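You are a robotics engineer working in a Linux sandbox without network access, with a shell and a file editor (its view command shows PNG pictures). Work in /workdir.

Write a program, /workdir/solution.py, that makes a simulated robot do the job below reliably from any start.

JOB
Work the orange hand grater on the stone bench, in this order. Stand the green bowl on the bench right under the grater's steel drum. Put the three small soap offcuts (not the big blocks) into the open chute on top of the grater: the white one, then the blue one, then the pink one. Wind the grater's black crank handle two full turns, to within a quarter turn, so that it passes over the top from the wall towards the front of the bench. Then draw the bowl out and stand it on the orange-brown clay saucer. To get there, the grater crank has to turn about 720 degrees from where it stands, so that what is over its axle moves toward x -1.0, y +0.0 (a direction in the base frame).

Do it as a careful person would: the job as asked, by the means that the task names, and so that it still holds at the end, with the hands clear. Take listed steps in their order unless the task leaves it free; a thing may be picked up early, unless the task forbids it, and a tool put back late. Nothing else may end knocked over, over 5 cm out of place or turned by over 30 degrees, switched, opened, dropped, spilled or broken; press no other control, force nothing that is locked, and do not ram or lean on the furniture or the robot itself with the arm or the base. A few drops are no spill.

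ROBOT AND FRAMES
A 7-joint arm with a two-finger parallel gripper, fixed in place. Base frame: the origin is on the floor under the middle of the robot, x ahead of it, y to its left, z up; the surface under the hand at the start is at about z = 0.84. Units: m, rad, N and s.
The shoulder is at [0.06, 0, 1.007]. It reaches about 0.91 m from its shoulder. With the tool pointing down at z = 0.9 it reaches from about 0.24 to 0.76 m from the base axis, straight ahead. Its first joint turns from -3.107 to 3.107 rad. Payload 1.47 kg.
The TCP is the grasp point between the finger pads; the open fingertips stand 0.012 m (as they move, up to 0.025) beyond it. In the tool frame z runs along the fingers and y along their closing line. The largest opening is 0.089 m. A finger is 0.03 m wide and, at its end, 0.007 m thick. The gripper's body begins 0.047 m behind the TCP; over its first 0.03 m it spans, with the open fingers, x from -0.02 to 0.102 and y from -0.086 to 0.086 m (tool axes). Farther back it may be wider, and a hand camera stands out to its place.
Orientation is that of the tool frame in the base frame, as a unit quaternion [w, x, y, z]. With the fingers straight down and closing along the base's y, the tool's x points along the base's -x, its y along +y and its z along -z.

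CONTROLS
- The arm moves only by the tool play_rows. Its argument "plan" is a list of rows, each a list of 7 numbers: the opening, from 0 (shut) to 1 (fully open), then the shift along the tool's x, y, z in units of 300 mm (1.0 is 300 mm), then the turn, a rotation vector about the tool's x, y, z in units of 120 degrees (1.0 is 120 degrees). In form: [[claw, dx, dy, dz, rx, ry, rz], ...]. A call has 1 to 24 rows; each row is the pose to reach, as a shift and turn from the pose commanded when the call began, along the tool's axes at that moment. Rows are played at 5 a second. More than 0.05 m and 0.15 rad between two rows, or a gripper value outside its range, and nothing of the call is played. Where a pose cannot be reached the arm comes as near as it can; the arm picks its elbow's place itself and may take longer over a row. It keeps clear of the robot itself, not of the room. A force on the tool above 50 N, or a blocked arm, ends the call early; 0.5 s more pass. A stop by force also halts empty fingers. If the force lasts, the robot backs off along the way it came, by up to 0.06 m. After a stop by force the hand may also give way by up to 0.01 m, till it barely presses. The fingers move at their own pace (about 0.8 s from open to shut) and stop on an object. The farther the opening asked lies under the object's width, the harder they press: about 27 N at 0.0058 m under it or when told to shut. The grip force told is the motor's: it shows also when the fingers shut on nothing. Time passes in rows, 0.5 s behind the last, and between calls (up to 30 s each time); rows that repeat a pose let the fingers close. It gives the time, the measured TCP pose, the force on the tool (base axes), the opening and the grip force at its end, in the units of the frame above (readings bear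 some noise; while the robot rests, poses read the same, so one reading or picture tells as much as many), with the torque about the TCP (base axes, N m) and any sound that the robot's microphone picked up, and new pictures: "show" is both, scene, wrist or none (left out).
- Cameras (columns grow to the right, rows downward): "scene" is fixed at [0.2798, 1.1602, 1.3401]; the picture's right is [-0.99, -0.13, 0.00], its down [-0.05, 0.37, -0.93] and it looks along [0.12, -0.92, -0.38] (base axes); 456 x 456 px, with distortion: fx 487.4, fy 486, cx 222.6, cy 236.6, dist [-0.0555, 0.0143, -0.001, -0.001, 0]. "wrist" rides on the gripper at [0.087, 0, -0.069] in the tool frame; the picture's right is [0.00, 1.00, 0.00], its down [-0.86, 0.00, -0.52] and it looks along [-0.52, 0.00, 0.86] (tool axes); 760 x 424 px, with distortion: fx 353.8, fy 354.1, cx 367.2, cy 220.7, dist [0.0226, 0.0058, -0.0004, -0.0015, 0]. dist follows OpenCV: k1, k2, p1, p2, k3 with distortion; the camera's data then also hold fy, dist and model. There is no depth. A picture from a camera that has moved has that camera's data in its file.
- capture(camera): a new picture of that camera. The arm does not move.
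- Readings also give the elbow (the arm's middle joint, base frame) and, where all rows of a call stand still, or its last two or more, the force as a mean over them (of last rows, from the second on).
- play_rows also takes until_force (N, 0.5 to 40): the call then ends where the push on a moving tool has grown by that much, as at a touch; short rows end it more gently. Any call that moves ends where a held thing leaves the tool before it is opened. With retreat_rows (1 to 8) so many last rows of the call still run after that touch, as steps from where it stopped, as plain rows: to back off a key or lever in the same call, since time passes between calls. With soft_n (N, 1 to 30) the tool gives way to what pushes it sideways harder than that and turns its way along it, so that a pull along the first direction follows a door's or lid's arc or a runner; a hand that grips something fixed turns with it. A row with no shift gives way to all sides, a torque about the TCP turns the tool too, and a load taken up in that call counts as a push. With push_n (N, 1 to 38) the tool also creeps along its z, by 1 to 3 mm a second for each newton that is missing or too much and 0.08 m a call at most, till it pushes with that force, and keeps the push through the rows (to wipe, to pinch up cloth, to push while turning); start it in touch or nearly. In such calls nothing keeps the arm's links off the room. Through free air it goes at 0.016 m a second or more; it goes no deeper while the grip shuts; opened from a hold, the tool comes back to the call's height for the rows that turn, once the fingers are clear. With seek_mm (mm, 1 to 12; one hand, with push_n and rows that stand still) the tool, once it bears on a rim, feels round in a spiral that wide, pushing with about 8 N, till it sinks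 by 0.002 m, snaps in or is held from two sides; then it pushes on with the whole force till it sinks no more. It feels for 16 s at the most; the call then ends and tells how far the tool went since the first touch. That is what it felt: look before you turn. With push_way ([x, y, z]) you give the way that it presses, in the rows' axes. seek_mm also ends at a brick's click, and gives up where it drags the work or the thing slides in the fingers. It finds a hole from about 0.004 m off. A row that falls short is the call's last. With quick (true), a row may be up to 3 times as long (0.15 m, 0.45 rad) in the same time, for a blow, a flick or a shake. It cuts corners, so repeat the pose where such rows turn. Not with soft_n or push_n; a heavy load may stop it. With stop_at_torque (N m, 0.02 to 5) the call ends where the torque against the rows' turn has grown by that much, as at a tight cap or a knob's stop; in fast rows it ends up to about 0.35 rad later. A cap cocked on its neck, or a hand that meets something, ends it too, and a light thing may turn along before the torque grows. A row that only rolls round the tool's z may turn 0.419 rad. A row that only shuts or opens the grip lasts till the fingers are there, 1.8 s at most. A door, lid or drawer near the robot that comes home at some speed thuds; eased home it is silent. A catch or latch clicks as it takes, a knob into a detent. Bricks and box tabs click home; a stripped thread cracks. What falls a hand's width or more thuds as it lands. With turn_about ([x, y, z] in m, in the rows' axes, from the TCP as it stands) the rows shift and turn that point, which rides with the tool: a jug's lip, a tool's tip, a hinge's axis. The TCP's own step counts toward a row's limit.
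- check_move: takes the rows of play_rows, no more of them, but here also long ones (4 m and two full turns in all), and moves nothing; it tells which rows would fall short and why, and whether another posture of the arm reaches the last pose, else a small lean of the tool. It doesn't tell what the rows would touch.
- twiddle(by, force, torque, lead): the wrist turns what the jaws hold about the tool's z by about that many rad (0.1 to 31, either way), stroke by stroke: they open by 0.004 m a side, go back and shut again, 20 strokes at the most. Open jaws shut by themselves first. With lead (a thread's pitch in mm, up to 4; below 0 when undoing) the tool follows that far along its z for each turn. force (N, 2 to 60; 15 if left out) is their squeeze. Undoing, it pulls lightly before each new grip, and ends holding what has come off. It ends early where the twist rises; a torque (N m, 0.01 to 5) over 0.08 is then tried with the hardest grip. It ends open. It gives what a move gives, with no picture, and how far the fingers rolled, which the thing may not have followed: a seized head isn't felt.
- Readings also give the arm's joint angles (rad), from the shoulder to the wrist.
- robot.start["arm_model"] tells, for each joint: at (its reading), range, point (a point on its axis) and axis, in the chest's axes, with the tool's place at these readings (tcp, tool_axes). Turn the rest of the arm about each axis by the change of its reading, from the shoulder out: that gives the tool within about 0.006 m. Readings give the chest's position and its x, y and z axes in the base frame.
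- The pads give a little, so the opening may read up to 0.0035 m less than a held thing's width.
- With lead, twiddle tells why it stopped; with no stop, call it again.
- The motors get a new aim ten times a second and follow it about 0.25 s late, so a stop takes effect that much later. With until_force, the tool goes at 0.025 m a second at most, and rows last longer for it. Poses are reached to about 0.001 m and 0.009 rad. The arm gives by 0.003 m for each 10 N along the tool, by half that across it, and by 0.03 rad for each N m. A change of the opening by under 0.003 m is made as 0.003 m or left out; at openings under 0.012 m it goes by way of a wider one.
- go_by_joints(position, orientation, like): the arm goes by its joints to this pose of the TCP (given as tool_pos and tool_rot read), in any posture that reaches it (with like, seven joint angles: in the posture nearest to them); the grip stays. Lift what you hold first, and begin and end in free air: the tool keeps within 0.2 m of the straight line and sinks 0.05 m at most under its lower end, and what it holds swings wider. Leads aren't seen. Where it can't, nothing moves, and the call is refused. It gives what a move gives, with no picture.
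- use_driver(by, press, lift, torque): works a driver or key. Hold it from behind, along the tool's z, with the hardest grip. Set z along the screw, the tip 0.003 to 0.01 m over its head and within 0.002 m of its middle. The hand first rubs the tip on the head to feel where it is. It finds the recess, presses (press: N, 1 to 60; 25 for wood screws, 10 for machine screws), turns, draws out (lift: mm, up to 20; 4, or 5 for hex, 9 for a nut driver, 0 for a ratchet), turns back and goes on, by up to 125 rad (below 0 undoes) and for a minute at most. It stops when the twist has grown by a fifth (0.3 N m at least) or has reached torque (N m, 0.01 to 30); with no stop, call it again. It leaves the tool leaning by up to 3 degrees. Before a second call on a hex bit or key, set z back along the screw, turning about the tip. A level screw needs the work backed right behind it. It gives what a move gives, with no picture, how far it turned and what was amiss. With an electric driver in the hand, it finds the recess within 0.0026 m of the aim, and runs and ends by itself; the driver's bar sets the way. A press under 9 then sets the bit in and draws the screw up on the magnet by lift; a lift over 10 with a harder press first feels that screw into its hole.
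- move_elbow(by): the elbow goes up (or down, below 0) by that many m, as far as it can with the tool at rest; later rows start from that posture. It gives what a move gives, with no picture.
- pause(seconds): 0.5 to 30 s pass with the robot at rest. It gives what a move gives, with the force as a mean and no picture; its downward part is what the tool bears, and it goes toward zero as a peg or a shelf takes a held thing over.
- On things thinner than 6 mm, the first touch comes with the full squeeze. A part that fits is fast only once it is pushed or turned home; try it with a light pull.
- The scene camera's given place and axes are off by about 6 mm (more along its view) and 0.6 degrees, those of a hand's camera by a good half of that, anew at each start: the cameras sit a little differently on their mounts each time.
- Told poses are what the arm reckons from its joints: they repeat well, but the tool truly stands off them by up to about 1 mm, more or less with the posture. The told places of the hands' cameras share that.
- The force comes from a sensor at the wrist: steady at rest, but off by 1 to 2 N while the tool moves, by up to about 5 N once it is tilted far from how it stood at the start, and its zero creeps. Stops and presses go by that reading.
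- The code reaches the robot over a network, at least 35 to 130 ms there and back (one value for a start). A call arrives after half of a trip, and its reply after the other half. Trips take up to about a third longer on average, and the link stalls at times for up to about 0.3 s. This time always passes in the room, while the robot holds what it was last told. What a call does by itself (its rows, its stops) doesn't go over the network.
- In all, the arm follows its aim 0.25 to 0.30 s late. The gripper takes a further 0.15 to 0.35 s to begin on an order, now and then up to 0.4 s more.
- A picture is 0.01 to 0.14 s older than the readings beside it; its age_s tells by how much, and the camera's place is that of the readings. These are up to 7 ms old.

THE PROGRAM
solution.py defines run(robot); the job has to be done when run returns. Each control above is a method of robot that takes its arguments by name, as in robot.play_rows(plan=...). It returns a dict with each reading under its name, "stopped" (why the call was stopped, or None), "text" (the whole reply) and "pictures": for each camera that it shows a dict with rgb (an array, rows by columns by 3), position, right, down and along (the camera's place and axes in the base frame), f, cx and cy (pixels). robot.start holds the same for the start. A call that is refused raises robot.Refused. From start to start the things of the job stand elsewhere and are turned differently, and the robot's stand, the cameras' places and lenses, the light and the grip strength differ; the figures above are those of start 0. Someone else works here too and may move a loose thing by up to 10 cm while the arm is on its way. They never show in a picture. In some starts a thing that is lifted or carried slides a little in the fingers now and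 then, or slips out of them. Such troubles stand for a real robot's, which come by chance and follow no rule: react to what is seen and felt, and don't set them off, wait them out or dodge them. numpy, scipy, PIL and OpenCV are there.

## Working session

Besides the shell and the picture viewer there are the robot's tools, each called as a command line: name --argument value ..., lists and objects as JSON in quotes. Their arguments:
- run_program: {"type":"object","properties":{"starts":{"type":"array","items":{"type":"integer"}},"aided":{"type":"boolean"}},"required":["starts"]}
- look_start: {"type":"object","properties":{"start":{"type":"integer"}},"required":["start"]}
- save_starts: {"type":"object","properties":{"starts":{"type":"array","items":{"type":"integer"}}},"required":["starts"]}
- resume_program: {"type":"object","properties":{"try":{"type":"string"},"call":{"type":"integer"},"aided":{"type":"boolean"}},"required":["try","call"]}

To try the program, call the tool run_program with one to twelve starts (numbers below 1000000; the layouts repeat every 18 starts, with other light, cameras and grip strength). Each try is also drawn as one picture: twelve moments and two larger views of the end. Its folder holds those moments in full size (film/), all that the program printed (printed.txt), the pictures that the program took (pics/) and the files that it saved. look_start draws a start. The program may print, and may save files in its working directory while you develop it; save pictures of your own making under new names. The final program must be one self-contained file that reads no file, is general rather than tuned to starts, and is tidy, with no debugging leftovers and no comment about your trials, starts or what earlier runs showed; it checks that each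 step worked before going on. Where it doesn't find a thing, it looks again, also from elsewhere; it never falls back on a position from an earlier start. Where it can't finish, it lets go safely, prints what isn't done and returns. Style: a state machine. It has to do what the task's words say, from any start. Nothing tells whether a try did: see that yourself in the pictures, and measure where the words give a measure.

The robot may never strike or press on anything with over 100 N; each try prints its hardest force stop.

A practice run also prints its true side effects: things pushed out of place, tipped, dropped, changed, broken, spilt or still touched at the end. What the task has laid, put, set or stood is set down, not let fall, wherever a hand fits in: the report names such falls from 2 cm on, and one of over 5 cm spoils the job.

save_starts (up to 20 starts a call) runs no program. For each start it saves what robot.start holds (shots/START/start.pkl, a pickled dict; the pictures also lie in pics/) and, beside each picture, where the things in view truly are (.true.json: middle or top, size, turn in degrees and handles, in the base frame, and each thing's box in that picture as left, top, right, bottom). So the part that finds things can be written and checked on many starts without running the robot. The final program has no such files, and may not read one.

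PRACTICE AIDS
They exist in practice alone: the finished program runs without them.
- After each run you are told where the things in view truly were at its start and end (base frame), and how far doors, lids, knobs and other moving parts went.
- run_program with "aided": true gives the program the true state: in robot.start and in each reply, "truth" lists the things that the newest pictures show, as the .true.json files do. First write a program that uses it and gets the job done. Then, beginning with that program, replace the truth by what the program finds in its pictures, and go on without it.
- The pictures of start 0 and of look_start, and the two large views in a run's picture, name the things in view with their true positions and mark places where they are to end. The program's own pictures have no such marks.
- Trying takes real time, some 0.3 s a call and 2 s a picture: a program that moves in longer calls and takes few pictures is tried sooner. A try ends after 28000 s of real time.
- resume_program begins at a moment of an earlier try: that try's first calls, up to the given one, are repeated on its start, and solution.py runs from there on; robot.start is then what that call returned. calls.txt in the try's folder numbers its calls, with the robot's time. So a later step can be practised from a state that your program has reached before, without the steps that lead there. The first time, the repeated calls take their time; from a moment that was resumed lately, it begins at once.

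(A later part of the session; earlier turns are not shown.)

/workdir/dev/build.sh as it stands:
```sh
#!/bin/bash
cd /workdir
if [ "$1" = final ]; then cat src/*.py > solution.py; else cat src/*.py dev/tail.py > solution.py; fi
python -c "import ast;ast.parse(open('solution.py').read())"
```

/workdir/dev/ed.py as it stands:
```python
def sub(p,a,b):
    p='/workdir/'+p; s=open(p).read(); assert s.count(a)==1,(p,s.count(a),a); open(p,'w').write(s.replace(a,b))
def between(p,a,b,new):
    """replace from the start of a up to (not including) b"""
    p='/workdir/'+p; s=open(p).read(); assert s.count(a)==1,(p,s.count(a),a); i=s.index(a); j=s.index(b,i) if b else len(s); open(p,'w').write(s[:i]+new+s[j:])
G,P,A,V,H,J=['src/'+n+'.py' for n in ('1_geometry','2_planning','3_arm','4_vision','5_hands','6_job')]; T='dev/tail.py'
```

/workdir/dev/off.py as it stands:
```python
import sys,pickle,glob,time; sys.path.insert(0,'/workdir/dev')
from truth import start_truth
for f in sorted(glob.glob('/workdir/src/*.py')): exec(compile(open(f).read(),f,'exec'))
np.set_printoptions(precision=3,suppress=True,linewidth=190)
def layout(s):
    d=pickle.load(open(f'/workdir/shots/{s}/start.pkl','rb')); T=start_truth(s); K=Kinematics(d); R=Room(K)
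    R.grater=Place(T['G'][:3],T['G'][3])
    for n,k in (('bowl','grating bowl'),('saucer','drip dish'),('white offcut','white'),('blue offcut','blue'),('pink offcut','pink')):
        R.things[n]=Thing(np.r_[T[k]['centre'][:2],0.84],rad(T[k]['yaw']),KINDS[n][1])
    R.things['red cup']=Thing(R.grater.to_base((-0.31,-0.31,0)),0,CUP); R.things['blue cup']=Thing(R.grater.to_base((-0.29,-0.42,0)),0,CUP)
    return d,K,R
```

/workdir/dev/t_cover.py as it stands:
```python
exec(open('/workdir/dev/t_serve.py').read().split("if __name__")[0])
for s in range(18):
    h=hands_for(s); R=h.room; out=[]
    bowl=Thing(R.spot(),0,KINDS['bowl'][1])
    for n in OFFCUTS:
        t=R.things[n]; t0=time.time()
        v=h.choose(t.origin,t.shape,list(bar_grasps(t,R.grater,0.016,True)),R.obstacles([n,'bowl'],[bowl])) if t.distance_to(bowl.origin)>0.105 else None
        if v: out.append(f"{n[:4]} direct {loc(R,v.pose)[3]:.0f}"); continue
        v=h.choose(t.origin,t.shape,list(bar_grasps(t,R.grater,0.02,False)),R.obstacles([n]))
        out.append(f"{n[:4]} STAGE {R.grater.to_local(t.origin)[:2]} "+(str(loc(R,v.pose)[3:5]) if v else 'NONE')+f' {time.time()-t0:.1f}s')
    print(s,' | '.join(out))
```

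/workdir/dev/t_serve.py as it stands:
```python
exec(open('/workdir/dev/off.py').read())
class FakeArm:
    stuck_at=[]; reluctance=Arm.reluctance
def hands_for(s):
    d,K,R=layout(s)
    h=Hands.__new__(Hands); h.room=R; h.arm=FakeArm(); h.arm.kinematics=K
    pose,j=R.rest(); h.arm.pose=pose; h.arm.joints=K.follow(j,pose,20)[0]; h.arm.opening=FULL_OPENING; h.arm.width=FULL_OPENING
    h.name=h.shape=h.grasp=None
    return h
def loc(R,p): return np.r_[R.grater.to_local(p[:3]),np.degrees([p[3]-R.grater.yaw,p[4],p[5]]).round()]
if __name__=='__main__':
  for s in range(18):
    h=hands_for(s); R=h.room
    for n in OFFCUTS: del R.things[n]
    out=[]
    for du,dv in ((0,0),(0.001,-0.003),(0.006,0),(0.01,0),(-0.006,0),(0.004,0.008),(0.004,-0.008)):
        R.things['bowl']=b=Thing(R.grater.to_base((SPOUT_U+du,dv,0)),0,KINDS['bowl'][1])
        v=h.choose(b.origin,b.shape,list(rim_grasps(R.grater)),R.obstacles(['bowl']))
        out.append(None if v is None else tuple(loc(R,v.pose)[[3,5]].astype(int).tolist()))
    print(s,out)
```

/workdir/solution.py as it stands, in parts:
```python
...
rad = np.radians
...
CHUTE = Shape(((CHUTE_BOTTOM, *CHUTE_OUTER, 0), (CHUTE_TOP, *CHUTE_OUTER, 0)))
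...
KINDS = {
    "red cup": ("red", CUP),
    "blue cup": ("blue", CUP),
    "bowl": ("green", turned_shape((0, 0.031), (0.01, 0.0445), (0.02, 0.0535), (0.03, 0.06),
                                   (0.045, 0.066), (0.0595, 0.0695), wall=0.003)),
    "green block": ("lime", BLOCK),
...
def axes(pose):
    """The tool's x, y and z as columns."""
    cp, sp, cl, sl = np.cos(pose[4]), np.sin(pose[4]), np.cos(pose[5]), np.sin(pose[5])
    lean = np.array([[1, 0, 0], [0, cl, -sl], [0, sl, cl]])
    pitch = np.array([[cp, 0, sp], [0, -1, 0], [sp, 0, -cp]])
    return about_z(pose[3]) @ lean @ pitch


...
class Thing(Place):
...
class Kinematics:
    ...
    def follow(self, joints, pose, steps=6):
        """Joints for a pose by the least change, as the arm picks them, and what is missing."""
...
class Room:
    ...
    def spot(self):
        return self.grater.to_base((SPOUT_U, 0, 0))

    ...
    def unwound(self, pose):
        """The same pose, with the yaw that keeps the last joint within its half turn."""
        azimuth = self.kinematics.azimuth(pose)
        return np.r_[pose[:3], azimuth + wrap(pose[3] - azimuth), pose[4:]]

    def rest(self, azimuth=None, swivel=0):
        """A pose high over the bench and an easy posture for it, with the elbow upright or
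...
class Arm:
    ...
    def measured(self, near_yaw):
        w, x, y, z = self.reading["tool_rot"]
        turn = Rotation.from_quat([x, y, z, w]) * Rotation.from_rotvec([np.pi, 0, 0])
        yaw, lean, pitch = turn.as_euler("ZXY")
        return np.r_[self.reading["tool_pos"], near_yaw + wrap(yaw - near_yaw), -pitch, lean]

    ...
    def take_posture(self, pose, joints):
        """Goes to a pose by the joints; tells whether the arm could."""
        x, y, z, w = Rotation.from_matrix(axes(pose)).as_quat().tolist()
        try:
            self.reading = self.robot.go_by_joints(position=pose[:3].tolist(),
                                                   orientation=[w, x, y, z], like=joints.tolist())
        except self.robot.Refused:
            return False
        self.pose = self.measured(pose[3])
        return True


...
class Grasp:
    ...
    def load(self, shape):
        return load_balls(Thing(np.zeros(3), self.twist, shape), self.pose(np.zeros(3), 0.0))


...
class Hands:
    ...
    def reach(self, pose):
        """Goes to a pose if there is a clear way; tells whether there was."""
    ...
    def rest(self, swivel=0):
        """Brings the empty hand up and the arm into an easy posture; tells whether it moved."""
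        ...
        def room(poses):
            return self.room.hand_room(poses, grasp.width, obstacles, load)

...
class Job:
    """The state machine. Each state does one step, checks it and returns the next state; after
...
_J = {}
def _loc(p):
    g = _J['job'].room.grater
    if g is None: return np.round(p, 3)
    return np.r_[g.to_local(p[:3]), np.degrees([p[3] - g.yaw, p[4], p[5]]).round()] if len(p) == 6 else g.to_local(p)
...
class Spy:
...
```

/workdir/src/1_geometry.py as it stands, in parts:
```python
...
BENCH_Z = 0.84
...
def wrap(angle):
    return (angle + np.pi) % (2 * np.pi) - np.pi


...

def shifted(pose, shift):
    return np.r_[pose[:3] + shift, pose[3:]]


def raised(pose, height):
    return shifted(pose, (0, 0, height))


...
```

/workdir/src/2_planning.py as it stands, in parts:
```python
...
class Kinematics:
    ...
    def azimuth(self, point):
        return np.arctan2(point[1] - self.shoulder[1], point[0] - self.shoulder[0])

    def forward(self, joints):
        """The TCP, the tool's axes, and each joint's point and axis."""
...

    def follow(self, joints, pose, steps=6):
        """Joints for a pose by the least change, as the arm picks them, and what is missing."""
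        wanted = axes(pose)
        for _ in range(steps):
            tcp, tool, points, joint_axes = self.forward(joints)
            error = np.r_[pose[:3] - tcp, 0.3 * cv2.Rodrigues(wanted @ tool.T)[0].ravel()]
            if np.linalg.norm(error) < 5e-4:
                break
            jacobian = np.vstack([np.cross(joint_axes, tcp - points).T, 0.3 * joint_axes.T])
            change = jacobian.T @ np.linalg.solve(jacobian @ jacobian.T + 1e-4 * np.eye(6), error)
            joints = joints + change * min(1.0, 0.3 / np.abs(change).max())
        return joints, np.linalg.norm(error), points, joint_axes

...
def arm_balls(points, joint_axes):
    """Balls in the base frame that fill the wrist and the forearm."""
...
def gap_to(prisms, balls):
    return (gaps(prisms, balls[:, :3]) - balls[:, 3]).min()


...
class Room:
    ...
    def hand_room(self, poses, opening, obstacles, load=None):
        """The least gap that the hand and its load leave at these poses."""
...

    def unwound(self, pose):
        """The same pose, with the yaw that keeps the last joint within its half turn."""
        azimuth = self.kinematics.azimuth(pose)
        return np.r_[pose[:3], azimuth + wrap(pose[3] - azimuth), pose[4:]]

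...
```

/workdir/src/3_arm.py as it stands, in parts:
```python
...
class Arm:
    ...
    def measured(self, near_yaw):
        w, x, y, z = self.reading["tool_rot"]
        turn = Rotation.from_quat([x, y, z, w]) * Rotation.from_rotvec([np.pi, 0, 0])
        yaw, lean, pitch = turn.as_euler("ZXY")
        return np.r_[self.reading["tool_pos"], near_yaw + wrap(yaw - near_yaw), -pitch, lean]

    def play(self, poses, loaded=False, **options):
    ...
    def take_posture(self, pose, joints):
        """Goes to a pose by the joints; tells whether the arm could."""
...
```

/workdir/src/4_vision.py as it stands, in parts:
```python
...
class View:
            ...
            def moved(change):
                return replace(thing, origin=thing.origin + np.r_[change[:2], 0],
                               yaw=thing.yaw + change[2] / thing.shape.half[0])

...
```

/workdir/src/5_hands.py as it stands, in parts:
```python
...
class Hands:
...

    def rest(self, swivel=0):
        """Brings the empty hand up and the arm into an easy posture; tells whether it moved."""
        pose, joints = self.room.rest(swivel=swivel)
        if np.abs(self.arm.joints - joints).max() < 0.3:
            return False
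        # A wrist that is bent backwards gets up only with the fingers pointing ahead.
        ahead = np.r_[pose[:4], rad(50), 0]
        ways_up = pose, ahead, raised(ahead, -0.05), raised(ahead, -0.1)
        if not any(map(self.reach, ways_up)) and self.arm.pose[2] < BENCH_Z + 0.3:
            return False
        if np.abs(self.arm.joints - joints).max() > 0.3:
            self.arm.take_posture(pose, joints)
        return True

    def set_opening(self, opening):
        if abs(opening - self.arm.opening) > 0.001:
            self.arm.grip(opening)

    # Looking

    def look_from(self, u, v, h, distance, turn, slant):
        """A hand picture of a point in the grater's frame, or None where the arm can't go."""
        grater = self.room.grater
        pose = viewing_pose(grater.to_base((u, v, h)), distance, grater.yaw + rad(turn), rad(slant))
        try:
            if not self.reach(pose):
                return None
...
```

```bash
cd /workdir && sed -n 95,150p runs/034_start2007/log.txt | sed 's/  */ /g' | cut -c1-170; cat runs/034_start2007/printed.txt
```

```text
#43 t98 n10 [-0.27 -0.077 0.42 18. 20. 0. ] w0.0580 F[ 0.7 0.1 -0.1] q[ 0.34 -0.7 -0.38 1.81 -0.4 1.66 0.38] 
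#44 go_by_joints {'position': [0.353408475843831, -0.15104665265626974, 1.26], 'orientation': [0.04088730746327918, 0.9571187904526941, -0.23188344346961465, 0.1687658664
#45 capture wrist bowl[-0.315 0.23 0.03 ]t0 white[-0.162 0.239 0.008]t0 blue[-0.355 -0.073 0.009]t0 pink[-0.209 0.08 0.011]t0 saucer[-0.284 0.456 0.007]t0 crank -0.0
 see bowl [-0.313 0.228 0. ] yaw 45 s1.00 h0.0595 err 2.8
 see pink offcut [-0.208 0.079 0. ] yaw 19 s0.94 h0.022 err 1.6
 see blue offcut [-0.353 -0.073 0. ] yaw -66 s1.00 h0.019 err 1.7
 see white offcut [-0.161 0.237 0. ] yaw -37 s0.98 h0.016 err 1.7
== choose
 visit [ -0.384 0.228 0.064 90. 0. -19. ] open 0.027 door [-0.384 0.228 0.089] 0.2s
#46 t104 n2 [-0.27 -0.077 0.419 18. 20. -0. ] w0.0269 F[ 1.2 0.2 -0.5] q[-0.45 -0.6 -0.01 1.83 -0.01 1.56 0.01] 
== travel
#47 t108 n15 [ -0.416 0.229 0.151 90. 0. -19. ] w0.0269 F[ 1. -0.4 -0.2] q[-0.06 -0.21 0.56 2.21 -0.24 1.03 -0.17] 
#48 capture wrist bowl[-0.315 0.23 0.03 ]t0 white[-0.162 0.239 0.008]t0 blue[-0.355 -0.073 0.009]t0 pink[-0.209 0.08 0.011]t0 saucer[-0.284 0.456 0.007]t0 crank -0.0
 see bowl [-0.315 0.231 0. ] yaw 43 s0.99 h0.0595 err 0.6
 see pink offcut [-0.208 0.082 0. ] yaw 17 s0.75 h0.022 err 2.2
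 see blue offcut [-0.353 -0.072 0. ] yaw -67 s0.73 h0.019 err 2.3
 see white offcut [-0.16 0.239 0. ] yaw -32 s0.98 h0.016 err 1.5
#49 t111 n2 [ -0.4 0.231 0.106 90. 0. -19. ] w0.0269 F[ 1.2 -0.1 -0.1] q[-0.08 -0.13 0.56 2.27 -0.31 0.9 -0.13] 
#50 t114 n12 [ -0.386 0.231 0.064 90. 0. -19. ] w0.0269 F[ 1. -0.1 -0.1] q[-0.1 -0.04 0.55 2.32 -0.42 0.79 -0.05] 6.0 
#51 t116 n2 [ -0.386 0.231 0.063 90. 0. -19. ] w0.0059 F[ 1. -0.2 0. ] q[-0.1 -0.04 0.55 2.32 -0.42 0.79 -0.05] 
#52 t117 n3 [ -0.387 0.231 0.09 90. 0. -19. ] w0.0059 F[ 1.1 -0.2 -0.5] q[-0.09 -0.09 0.55 2.28 -0.36 0.85 -0.1 ] 
== choose
 visit [ -0.104 0. 0.062 90. 0. -19. ] open 0.027 door [-0.164 0. 0.087] 0.1s
== travel
#53 t121 n15 [ -0.163 -0. 0.086 90. 0. -19. ] w0.0059 F[ 0.9 0.2 -0.8] q[-0.38 -0.17 0.03 2.45 -0.26 0.57 -0.93] 
== set_down
#54 t124 n12 [ -0.104 0.001 0.077 90. 0. -19. ] w0.0059 F[ 1. 0. -0.7] q[-0.4 0.02 0. 2.28 -0.24 0.55 -0.99] 6.0 
#55 t126 n14 [ -0.104 0.001 0.062 90. 0. -19. ] w0.0059 F[0.8 0. 0.5] q[-0.4 0.05 -0. 2.29 -0.26 0.51 -0.98] 3.0 stopped in row 10: the force on the tool changed by as mu
#56 t128 n2 [ -0.104 0.001 0.062 90. 0. -19. ] w0.0269 F[ 1.2 0. -0.3] q[-0.4 0.05 -0. 2.29 -0.26 0.51 -0.97] 
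#57 t129 n3 [ -0.114 0.001 0.09 90. 0. -19. ] w0.0269 F[ 1.3 0. -0.2] q[-0.39 -0.03 0. 2.29 -0.24 0.58 -0.99] 
#58 t130 n2 [ -0.133 -0. 0.147 90. 0. -19. ] w0.0269 F[ 1.5 0. -0.4] q[-0.37 -0.16 0. 2.26 -0.19 0.75 -1.02] 
== bowl_is_placed 0.01
#59 capture wrist bowl[-0.031 0.001 0.03 ]t0 white[-0.162 0.239 0.008]t0 blue[-0.355 -0.073 0.009]t0 pink[-0.209 0.08 0.011]t0 saucer[-0.284 0.456 0.007]t0 crank -0.0
 see bowl [-0.032 0.002 0. ] yaw 45 s1.00 h0.0595 err 0.8
== feed
== pick white offcut
== rest
#60 t135 n15 [-0.269 -0.076 0.421 18. 20. -0. ] w0.0269 F[ 1.2 0. -0.6] q[-0.58 -0.6 0.06 1.82 0.05 1.57 -0.05] 
#61 capture wrist bowl[-0.031 0.001 0.03 ]t0 white[-0.162 0.239 0.008]t0 blue[-0.355 -0.073 0.009]t0 pink[-0.209 0.08 0.011]t0 saucer[-0.284 0.456 0.007]t0 crank -0.0
 see pink offcut [-0.208 0.08 0. ] yaw 18 s0.95 h0.022 err 1.7
 see blue offcut [-0.353 -0.073 0. ] yaw -66 s1.00 h0.019 err 1.8
 see white offcut [-0.16 0.238 0. ] yaw -37 s0.98 h0.016 err 1.6
== choose
 visit [ -0.157 0.235 0.027 -37. 0. 0. ] open 0.058 door [-0.157 0.235 0.052] 0.1s
== travel
#62 t141 n12 [ -0.156 0.234 0.118 -37. 0. 0. ] w0.0269 F[0.2 0.3 0. ] q[-0.46 0.49 0.56 1.49 -0.27 1.24 1.57] 
#63 t144 n2 [ -0.156 0.234 0.117 -37. 0. 0. ] w0.0580 F[0.3 0.2 0.1] q[-0.46 0.49 0.56 1.49 -0.27 1.24 1.58] 
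#64 capture wrist bowl[-0.031 0.001 0.03 ]t0 white[-0.162 0.239 0.008]t0 blue[-0.355 -0.073 0.009]t0 pink[-0.209 0.08 0.011]t0 saucer[-0.284 0.456 0.007]t0 crank -0.0
 see white offcut [-0.16 0.238 0. ] yaw -36 s0.80 h0.016 err 1.3
 see pink offcut [-0.207 0.081 0. ] yaw 19 s0.81 h0.022 err 2.4
#65 t146 n2 [ -0.158 0.236 0.071 -36. 0. -0. ] w0.0580 F[0.2 0.1 0.3] q[-0.44 0.52 0.54 1.57 -0.29 1.13 1.59] 
#66 t149 n12 [ -0.157 0.235 0.027 -36. -0. -0. ] w0.0580 F[0.5 0. 0. ] q[-0.43 0.58 0.51 1.62 -0.31 1.03 1.6 ] 6.0 
#67 t150 n2 [ -0.157 0.236 0.027 -36. -0. 0. ] w0.0339 F[ 0.3 0.4 -0.1] q[-0.43 0.57 0.51 1.62 -0.31 1.03 1.6 ] 
#68 t152 n3 [ -0.157 0.236 0.053 -37. 0. 0. ] w0.0339 F[ 0.4 0.3 -0.3] q[-0.43 0.54 0.52 1.6 -0.29 1.07 1.59] 
== drop_in_chute 0.017
== travel
The job is done.
```

View /workdir/runs/034_start2007/film.png

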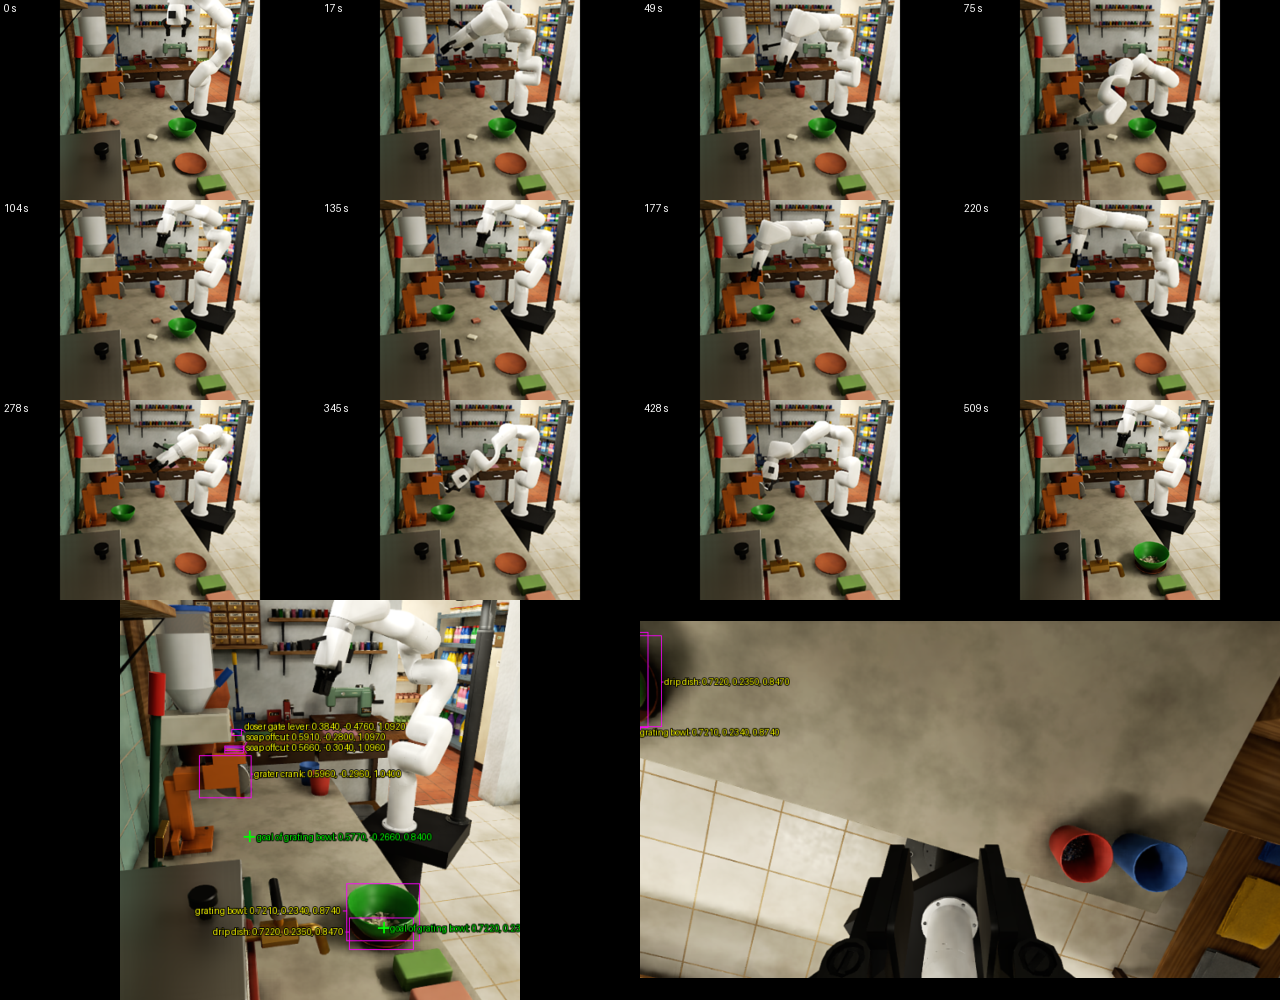

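```bash
cd /workdir && ls dev; python - <<'EOF'
import pickle
d=pickle.load(open('/workdir/shots/2007/start.pkl','rb'))
keep={k:d[k] for k in ('arm_model','chest position','chest axes')}
src=open('/workdir/solution.py').read()
src+=f'''

def run(robot):
    spy = Spy(robot)
    spy.start = dict({keep!r}, **robot.start)
    spy.start["pictures"] = robot.capture(camera="wrist")["pictures"]
    job = _J['job'] = Job(spy)
    job.room.grater = Thing(np.array([0.5989, -0.2878, 0.8403]), -0.7871, CHUTE)
    job.room.things["bowl"] = Thing(job.room.spot(), 0.0, KINDS["bowl"][1])
    job.arm.pose = job.room.unwound(job.arm.pose)
    job.arm.opening = job.arm.width
    print(_loc(job.arm.pose), job.arm.joints)
    print(job.hands.rest(), _loc(job.arm.pose), job.arm.joints)
'''
open('/workdir/solution.py','w').write(src)
EOF
```

```text
base.py
build.sh
cal.py
cam.py
collect.py
data.py
drop_hook.py
easy.txt
ed.py
ex1.py
ex2.py
ex3.py
ex4.py
ex5.py
lg.sh
mont.py
mot.py
o.png
off.py
runlib.py
show.py
t_1016.py
t_1016b.py
t_1025.py
t_3021.py
t_bench.py
t_bowl.py
t_bowl2.py
t_c53.py
t_cams.py
t_cast.py
t_chute.py
t_cover.py
t_cover2.py
t_crank.py
t_dbg.py
t_edge.py
t_guess.py
t_inb.py
t_inb2.py
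t_land.py
t_phantom.py
t_prof.py
t_rank.py
t_reach.py
t_rest.py
t_sau.py
t_sauc.py
t_sauc2.py
t_sauc3.py
t_serve.py
t_show.py
t_starts.py
t_things.py
t_tone.py
t_w17.py
t_w17b.py
t_weak.py
t_white.py
tail.py
truth.py
var_fade.py
var_fade2.py
var_iter.py
```

resume_program --try "033_start2007" --call 67 --aided true

```text
start 2007: the program ran to its end; ended at 151 s after 3 calls; force stops 0; side effects: none; picture: runs/035_start2007/film.png
truly, at the start (base frame, m): grating bowl middle [0.54, 0.098, 0.87], turned 138.0 degrees; grater bowl spot top [0.577, -0.266, 0.84], turned 45.0 degrees; soap offcut middle [0.654, -0.005, 0.848], turned -82.0 degrees; soap offcut middle [0.297, -0.088, 0.849], turned 68.0 degrees; soap offcut middle [0.65, -0.265, 0.851], turned -103.0 degrees; grater crank middle [0.596, -0.296, 1.04], turned to -0.0 degrees (shut 0.0, open 360.0); drip dish middle [0.722, 0.235, 0.847], turned -125.0 degrees
truly, at the end (base frame, m): grating bowl middle [0.577, -0.266, 0.87], turned 138.0 degrees; grater bowl spot top [0.577, -0.266, 0.84], turned 45.0 degrees; soap offcut middle [0.654, -0.005, 0.848], turned -82.0 degrees; grater chute top [0.598, -0.287, 1.089], turned 45.0 degrees; soap offcut middle [0.297, -0.088, 0.849], turned 68.0 degrees; soap offcut middle [0.55, -0.096, 0.851], turned -28.0 degrees; grater crank middle [0.596, -0.296, 1.04], turned to -0.0 degrees (shut 0.0, open 360.0); drip dish middle [0.722, 0.235, 0.847], turned -125.0 degrees; doser gate lever middle [0.384, -0.476, 1.092], turned to -0.0 degrees (shut 0.0, open 60.0)
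truly, parts that move: grater crank turns from 0 (shut) to 360 (open) degrees: -0 at the start, -0 to -0 on the way, -0 at the end; doser gate lever turns from 0 (shut) to 60 (open) degrees: -0 at the start, -0 to -0 on the way, -0 at the end; doser lever turns from 0 (shut) to 46 (open) degrees: -0 at the start, -0 to -0 on the way, -0 at the end; soap press lever turns from 0 (shut) to 82 (open) degrees: -0 at the start, -0 to -0 on the way, -0 at the end; melter valve turns from 0 (shut) to 90 (open) degrees: 0 at the start, 0 to 0 on the way, 0 at the end; right soap bench drawer slides from 0 (shut) to 321 (open) mm: 0 at the start, 0 to 0 on the way, 0 at the end; middle soap bench drawer slides from 0 (shut) to 321 (open) mm: 0 at the start, 0 to 0 on the way, 0 at the end
[ -0.133  -0.      0.146  90.     -0.    -19.   ] [-2.616 -0.564  1.854  1.627 -2.574 -1.042  1.515]
True [-0.27  -0.078  0.42  18.    50.     0.   ] [-1.834 -0.735  0.398  1.859 -2.171 -1.403  2.274]
```

```bash
cd /workdir && cat runs/035_start2007/log.txt | cut -c1-250; tail -5 runs/035_start2007/calls.txt; cat dev/t_rest.py | head -40
```

```text
== rest
#1 t151 n19 [-0.27  -0.078  0.42  18.    50.     0.   ] w0.0269 F[ 1.8 -0.7 -0.7] q[-1.83 -0.74  0.4   1.86 -2.17 -1.4   2.27]   
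65 143.1 s play_rows
66 144.6 s play_rows
67 145.6 s play_rows
68 145.6 s capture
69 150.6 s play_rows
exec(open('/workdir/dev/off.py').read())
for s in range(18):
    d,K,R=layout(s); p,q=R.rest(); print(s,R.grater.to_local(p[:3]),q,K.follow(q,p)[1].round(4),round(R.hand_room([p],0.089,R.obstacles()),3),np.array(d['joint angles']))
print(K.limits.T)
```

```bash
cd /workdir && dev/build.sh && cat > dev/flip_test.py <<'EOF'
import pickle,sys
d=pickle.load(open('/workdir/shots/2007/start.pkl','rb'))
keep={k:d[k] for k in ('arm_model','chest position','chest axes')}
src=open('/workdir/solution.py').read()
src+=f'''

def run(robot):
    spy = Spy(robot)
    spy.start = dict({keep!r}, **robot.start)
    spy.start["pictures"] = robot.capture(camera="wrist")["pictures"]
    job = _J['job'] = Job(spy)
    job.room.grater = Thing(np.array([0.5989, -0.2878, 0.8403]), -0.7871, CHUTE)
    job.room.things["bowl"] = Thing(job.room.spot(), 0.0, KINDS["bowl"][1])
    job.arm.pose = job.room.unwound(job.arm.pose)
    job.arm.opening = job.arm.width
    h, arm, room = job.hands, job.arm, job.room
    def gbj(pose, joints):
        x, y, z, w = Rotation.from_matrix(axes(pose)).as_quat().tolist()
        try:
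            arm.reading = robot.go_by_joints(position=pose[:3].tolist(), orientation=[w, x, y, z], like=np.array(joints).tolist())
            arm.pose = arm.measured(pose[3]); print("ok", _loc(arm.pose), arm.joints, arm.reading["t"], arm.reading["stopped"]); return True
        except robot.Refused as e:
            print("refused", e); return False
    print(_loc(job.arm.pose), job.arm.joints)
'''+open('/workdir/dev/flip_body.txt').read()
open('/workdir/solution.py','w').write(src)
EOF
cat > dev/flip_body.txt <<'EOF'
    pose, joints = room.rest()
    ahead = np.r_[pose[:4], rad(50), 0]
    print(h.reach(ahead), arm.joints)
    if gbj(pose, joints): return
    if gbj(ahead, joints - (0,0,0,0,0,0.5,0)): gbj(pose, joints); return
    for p in (70, 90):
        a = np.r_[pose[:4], rad(p), 0]
        print(h.reach(a), arm.joints)
        if gbj(pose, joints): return
        if gbj(a, arm.kinematics.follow(joints, a, 30)[0]): gbj(pose, joints); return
EOF
python dev/flip_test.py
```

```text
(no output)
```

resume_program --try "033_start2007" --call 67 --aided true

```text
start 2007: the program ran to its end; ended at 152 s after 5 calls; force stops 0; side effects: none; picture: runs/036_start2007/film.png
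truly, at the start (base frame, m): grating bowl middle [0.54, 0.098, 0.87], turned 138.0 degrees; grater bowl spot top [0.577, -0.266, 0.84], turned 45.0 degrees; soap offcut middle [0.654, -0.005, 0.848], turned -82.0 degrees; soap offcut middle [0.297, -0.088, 0.849], turned 68.0 degrees; soap offcut middle [0.65, -0.265, 0.851], turned -103.0 degrees; grater crank middle [0.596, -0.296, 1.04], turned to -0.0 degrees (shut 0.0, open 360.0); drip dish middle [0.722, 0.235, 0.847], turned -125.0 degrees
truly, at the end (base frame, m): grating bowl middle [0.577, -0.266, 0.87], turned 138.0 degrees; grater bowl spot top [0.577, -0.266, 0.84], turned 45.0 degrees; soap offcut middle [0.654, -0.005, 0.848], turned -82.0 degrees; grater chute top [0.598, -0.287, 1.089], turned 45.0 degrees; soap offcut middle [0.297, -0.088, 0.849], turned 68.0 degrees; soap offcut middle [0.55, -0.096, 0.851], turned -28.0 degrees; grater crank middle [0.596, -0.296, 1.04], turned to -0.0 degrees (shut 0.0, open 360.0); drip dish middle [0.722, 0.235, 0.847], turned -125.0 degrees; doser gate lever middle [0.384, -0.476, 1.092], turned to -0.0 degrees (shut 0.0, open 60.0)
truly, parts that move: grater crank turns from 0 (shut) to 360 (open) degrees: -0 at the start, -0 to -0 on the way, -0 at the end; doser gate lever turns from 0 (shut) to 60 (open) degrees: -0 at the start, -0 to -0 on the way, -0 at the end; soap press lever turns from 0 (shut) to 82 (open) degrees: -0 at the start, -0 to -0 on the way, -0 at the end
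[ -0.133  -0.      0.146  90.     -0.    -19.   ] [-2.616 -0.564  1.854  1.627 -2.574 -1.042  1.515]
True [-1.841 -0.738  0.403  1.854 -2.173 -1.405  2.281]
refused it found no way there; nothing moved
ok [-0.27  -0.078  0.42  18.    50.     0.   ] [-1.381 -0.62   0.29   1.805 -2.477 -1.201  2.536] 151.7 None
refused it found no way there; nothing moved
```

```bash
cd /workdir && python - <<'EOF'
exec(open('dev/ed.py').read())
sub(G,'''def shifted(pose, shift):''','''def pose_from(place, tool_axes, near_yaw):
    yaw, lean, pitch = Rotation.from_matrix(tool_axes * (1, -1, -1)).as_euler("ZXY")
    return np.r_[place, near_yaw + wrap(yaw - near_yaw), -pitch, lean]


def shifted(pose, shift):''')
sub(A,'''        turn = Rotation.from_quat([x, y, z, w]) * Rotation.from_rotvec([np.pi, 0, 0])
        yaw, lean, pitch = turn.as_euler("ZXY")
        return np.r_[self.reading["tool_pos"], near_yaw + wrap(yaw - near_yaw), -pitch, lean]
''','''        return pose_from(self.reading["tool_pos"], Rotation.from_quat([x, y, z, w]).as_matrix(),
                         near_yaw)
''')
sub(P,'''    def follow(self, joints, pose, steps=6):''','''    def pose(self, joints):
        tcp, tool, _, _ = self.forward(joints)
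        return pose_from(tcp, tool, self.azimuth(tcp))

    def follow(self, joints, pose, steps=6):''')
sub(P,'''    def unwound(self, pose):''','''    def posture_room(self, joints, opening):
        """The least gap that the arm and the empty hand leave in a posture."""
        pose, obstacles = self.kinematics.pose(joints), self.obstacles()
        return min(self.hand_room([pose], opening, obstacles),
                   gap_to(obstacles, arm_balls(*self.kinematics.forward(joints)[2:])))

    def unwound(self, pose):''')
between(H,'''    def rest(self, swivel=0):''','''    def set_opening''','''    def rest(self, swivel=0):
        """Brings the empty hand up and the arm into an easy posture; tells whether it moved."""
        pose, joints = self.room.rest(swivel=swivel)

        def there():
            return np.abs(self.arm.joints - joints).max() < 0.3

        if there():
            return False
        # A wrist that is bent backwards gets up only with the fingers pointing ahead, and then
        # has to be swung over in stages.
        ahead = np.r_[pose[:4], rad(50), 0]
        ways_up = pose, ahead, raised(ahead, -0.05), raised(ahead, -0.1)
        if not any(map(self.reach, ways_up)) and self.arm.pose[2] < BENCH_Z + 0.3:
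            return False
        if not there():
            self.arm.take_posture(pose, joints)
        swing = np.linspace(self.arm.joints, joints, 13)[1:]
        if not there() and all(self.room.posture_room(posture, self.arm.opening) > 0.04
                               for posture in swing):
            for stage in swing[2:-1:3]:
                self.arm.take_posture(self.arm.kinematics.pose(stage), stage)
            self.arm.take_posture(pose, joints)
        return True

''')
EOF
grep -n "take_posture" src/*.py
cat > dev/flip_body.txt <<'EOF'
    pr = room.posture_room
    def spy_room(q, o):
        r = pr(q, o); print("  room", q, _loc(arm.kinematics.pose(q)), round(r, 3)); return r
    room.posture_room = spy_room
    print(h.rest(), _loc(arm.pose), arm.joints)
EOF
dev/build.sh; python dev/flip_test.py
```

```text
src/3_arm.py:95:    def take_posture(self, pose, joints):
src/5_hands.py:136:            self.arm.take_posture(pose, joints)
src/5_hands.py:141:                self.arm.take_posture(self.arm.kinematics.pose(stage), stage)
src/5_hands.py:142:            self.arm.take_posture(pose, joints)
src/6_job.py:56:            self.arm.take_posture(*self.room.rest(azimuth))
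```

resume_program --try "033_start2007" --call 67 --aided true

```text
start 2007: the program ran to its end; ended at 157 s after 7 calls; force stops 0; side effects: none; picture: runs/037_start2007/film.png
truly, at the start (base frame, m): grating bowl middle [0.54, 0.098, 0.87], turned 138.0 degrees; grater bowl spot top [0.577, -0.266, 0.84], turned 45.0 degrees; soap offcut middle [0.654, -0.005, 0.848], turned -82.0 degrees; soap offcut middle [0.297, -0.088, 0.849], turned 68.0 degrees; soap offcut middle [0.65, -0.265, 0.851], turned -103.0 degrees; grater crank middle [0.596, -0.296, 1.04], turned to -0.0 degrees (shut 0.0, open 360.0); drip dish middle [0.722, 0.235, 0.847], turned -125.0 degrees
truly, at the end (base frame, m): grating bowl middle [0.577, -0.266, 0.87], turned 138.0 degrees; grater bowl spot top [0.577, -0.266, 0.84], turned 45.0 degrees; soap offcut middle [0.654, -0.005, 0.848], turned -82.0 degrees; soap offcut middle [0.297, -0.088, 0.849], turned 68.0 degrees; soap offcut middle [0.55, -0.096, 0.851], turned -28.0 degrees; grater crank middle [0.596, -0.296, 1.04], turned to -0.0 degrees (shut 0.0, open 360.0); drip dish middle [0.722, 0.235, 0.847], turned -125.0 degrees; doser gate lever middle [0.384, -0.476, 1.092], turned to -0.0 degrees (shut 0.0, open 60.0)
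truly, parts that move: grater crank turns from 0 (shut) to 360 (open) degrees: -0 at the start, -0 to -0 on the way, -0 at the end; doser gate lever turns from 0 (shut) to 60 (open) degrees: -0 at the start, -0 to -0 on the way, -0 at the end; soap press lever turns from 0 (shut) to 82 (open) degrees: -0 at the start, -0 to -0 on the way, -0 at the end; doser lever turns from 0 (shut) to 46 (open) degrees: -0 at the start, -0 to -0 on the way, -0 at the end
[ -0.133  -0.      0.146  90.     -0.    -19.   ] [-2.616 -0.564  1.854  1.627 -2.574 -1.042  1.515]
  room [-1.721 -0.724  0.365  1.857 -1.99  -1.156  2.085] [-0.227 -0.053  0.482 22.    68.    -9.   ] 0.242
  room [-1.608 -0.713  0.332  1.854 -1.809 -0.909  1.895] [ -0.202  -0.037   0.555  19.     84.    -16.   ] 0.202
  room [-1.494 -0.701  0.298  1.852 -1.628 -0.662  1.706] [ -0.193  -0.038   0.629  11.     99.    -18.   ] 0.192
  room [-1.381 -0.69   0.265  1.849 -1.447 -0.415  1.516] [ -0.193  -0.059   0.69    2.    110.    -15.   ] 0.194
  room [-1.268 -0.679  0.232  1.847 -1.266 -0.168  1.327] [ -0.195  -0.095   0.729  -7.    113.     -9.   ] 0.194
  room [-1.155 -0.667  0.199  1.845 -1.085  0.079  1.137] [ -0.193  -0.139   0.739 -15.    110.     -3.   ] 0.191
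  room [-1.042 -0.656  0.166  1.842 -0.905  0.325  0.948] [ -0.185  -0.177   0.719 -21.    101.      1.   ] 0.183
  room [-0.928 -0.645  0.133  1.84  -0.724  0.572  0.758] [ -0.176  -0.199   0.673 -23.     87.      1.   ] 0.175
  room [-0.815 -0.634  0.099  1.837 -0.543  0.819  0.569] [ -0.173  -0.198   0.609 -21.     71.     -1.   ] 0.17
  room [-0.702 -0.622  0.066  1.835 -0.362  1.066  0.379] [ -0.183  -0.172   0.538 -13.     54.     -4.   ] 0.187
  room [-0.589 -0.611  0.033  1.832 -0.181  1.313  0.189] [-0.214 -0.128  0.471  0.    36.    -4.   ] 0.199
  room [-0.475 -0.6    0.     1.83   0.     1.56   0.   ] [-0.269 -0.077  0.42  18.    20.    -0.   ] 0.233
True [-0.27  -0.078  0.42  18.    20.    -0.   ] [-0.457 -0.6   -0.01   1.829 -0.007  1.564  0.005]
```

```bash
cd /workdir && python - <<'EOF'
exec(open('dev/ed.py').read())
sub(A,'''        """Goes to a pose by the joints; tells whether the arm could."""''','''        """Goes to a pose by the joints, if the arm finds a way."""''')
sub(A,'''            return False
        self.pose = self.measured(pose[3])
        return True''','''            return
        self.pose = self.measured(pose[3])''')
EOF
python dev/t_cover.py; dev/build.sh final; awk 'length>100' solution.py; python -m pyflakes solution.py 2>&1 | head; wc -l solution.py; tail -5 solution.py
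```

```text
0 whit STAGE [-0.108  0.366] [-3. 12.] 0.7s | blue direct 40 | pink direct 143
1 whit STAGE [-0.059  0.313] [ 6. 12.] 1.2s | blue direct -3 | pink direct -12
2 whit direct 19 | blue direct 101 | pink direct 78
3 whit direct 15 | blue direct -19 | pink direct 7
4 whit STAGE [-0.077  0.102] [37. 25.] 1.0s | blue direct 84 | pink direct 63
5 whit STAGE [-0.128  0.008] [-61.  12.] 1.2s | blue direct 57 | pink direct 42
6 whit STAGE [-0.054  0.147] [129. -20.] 5.0s | blue direct -16 | pink direct 71
7 whit direct -7 | blue direct 18 | pink direct -7
8 whit STAGE [-0.097  0.071] [112. -20.] 1.0s | blue direct -10 | pink direct 77
9 whit direct -37 | blue direct -67 | pink STAGE [0.021 0.052] [-58.  65.] 0.9s
10 whit STAGE [-0.095 -0.01 ] [-97. -35.] 1.1s | blue direct -48 | pink direct 107
11 whit direct 39 | blue direct -57 | pink STAGE [-0.039 -0.285] [-130.  -35.] 1.0s
12 whit direct 88 | blue direct 123 | pink STAGE [-0.109 -0.012] [128. -20.] 1.1s
13 whit STAGE [-0.09  -0.049] [-103.  -20.] 1.1s | blue direct -3 | pink direct -52
14 whit direct 37 | blue direct 50 | pink direct -7
15 whit STAGE [-0.186  0.289] [45. 12.] 0.6s | blue direct -9 | pink STAGE [-0.046 -0.392] [-137.  -20.] 1.1s
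16 whit direct 4 | blue direct 9 | pink direct 73
17 whit STAGE [0.046 0.214] [87.  0.] 2.2s | blue direct -40 | pink direct -6
python3.13: No module named pyflakes
1763 solution.py
        return None


def run(robot):
    Job(robot).run()
```

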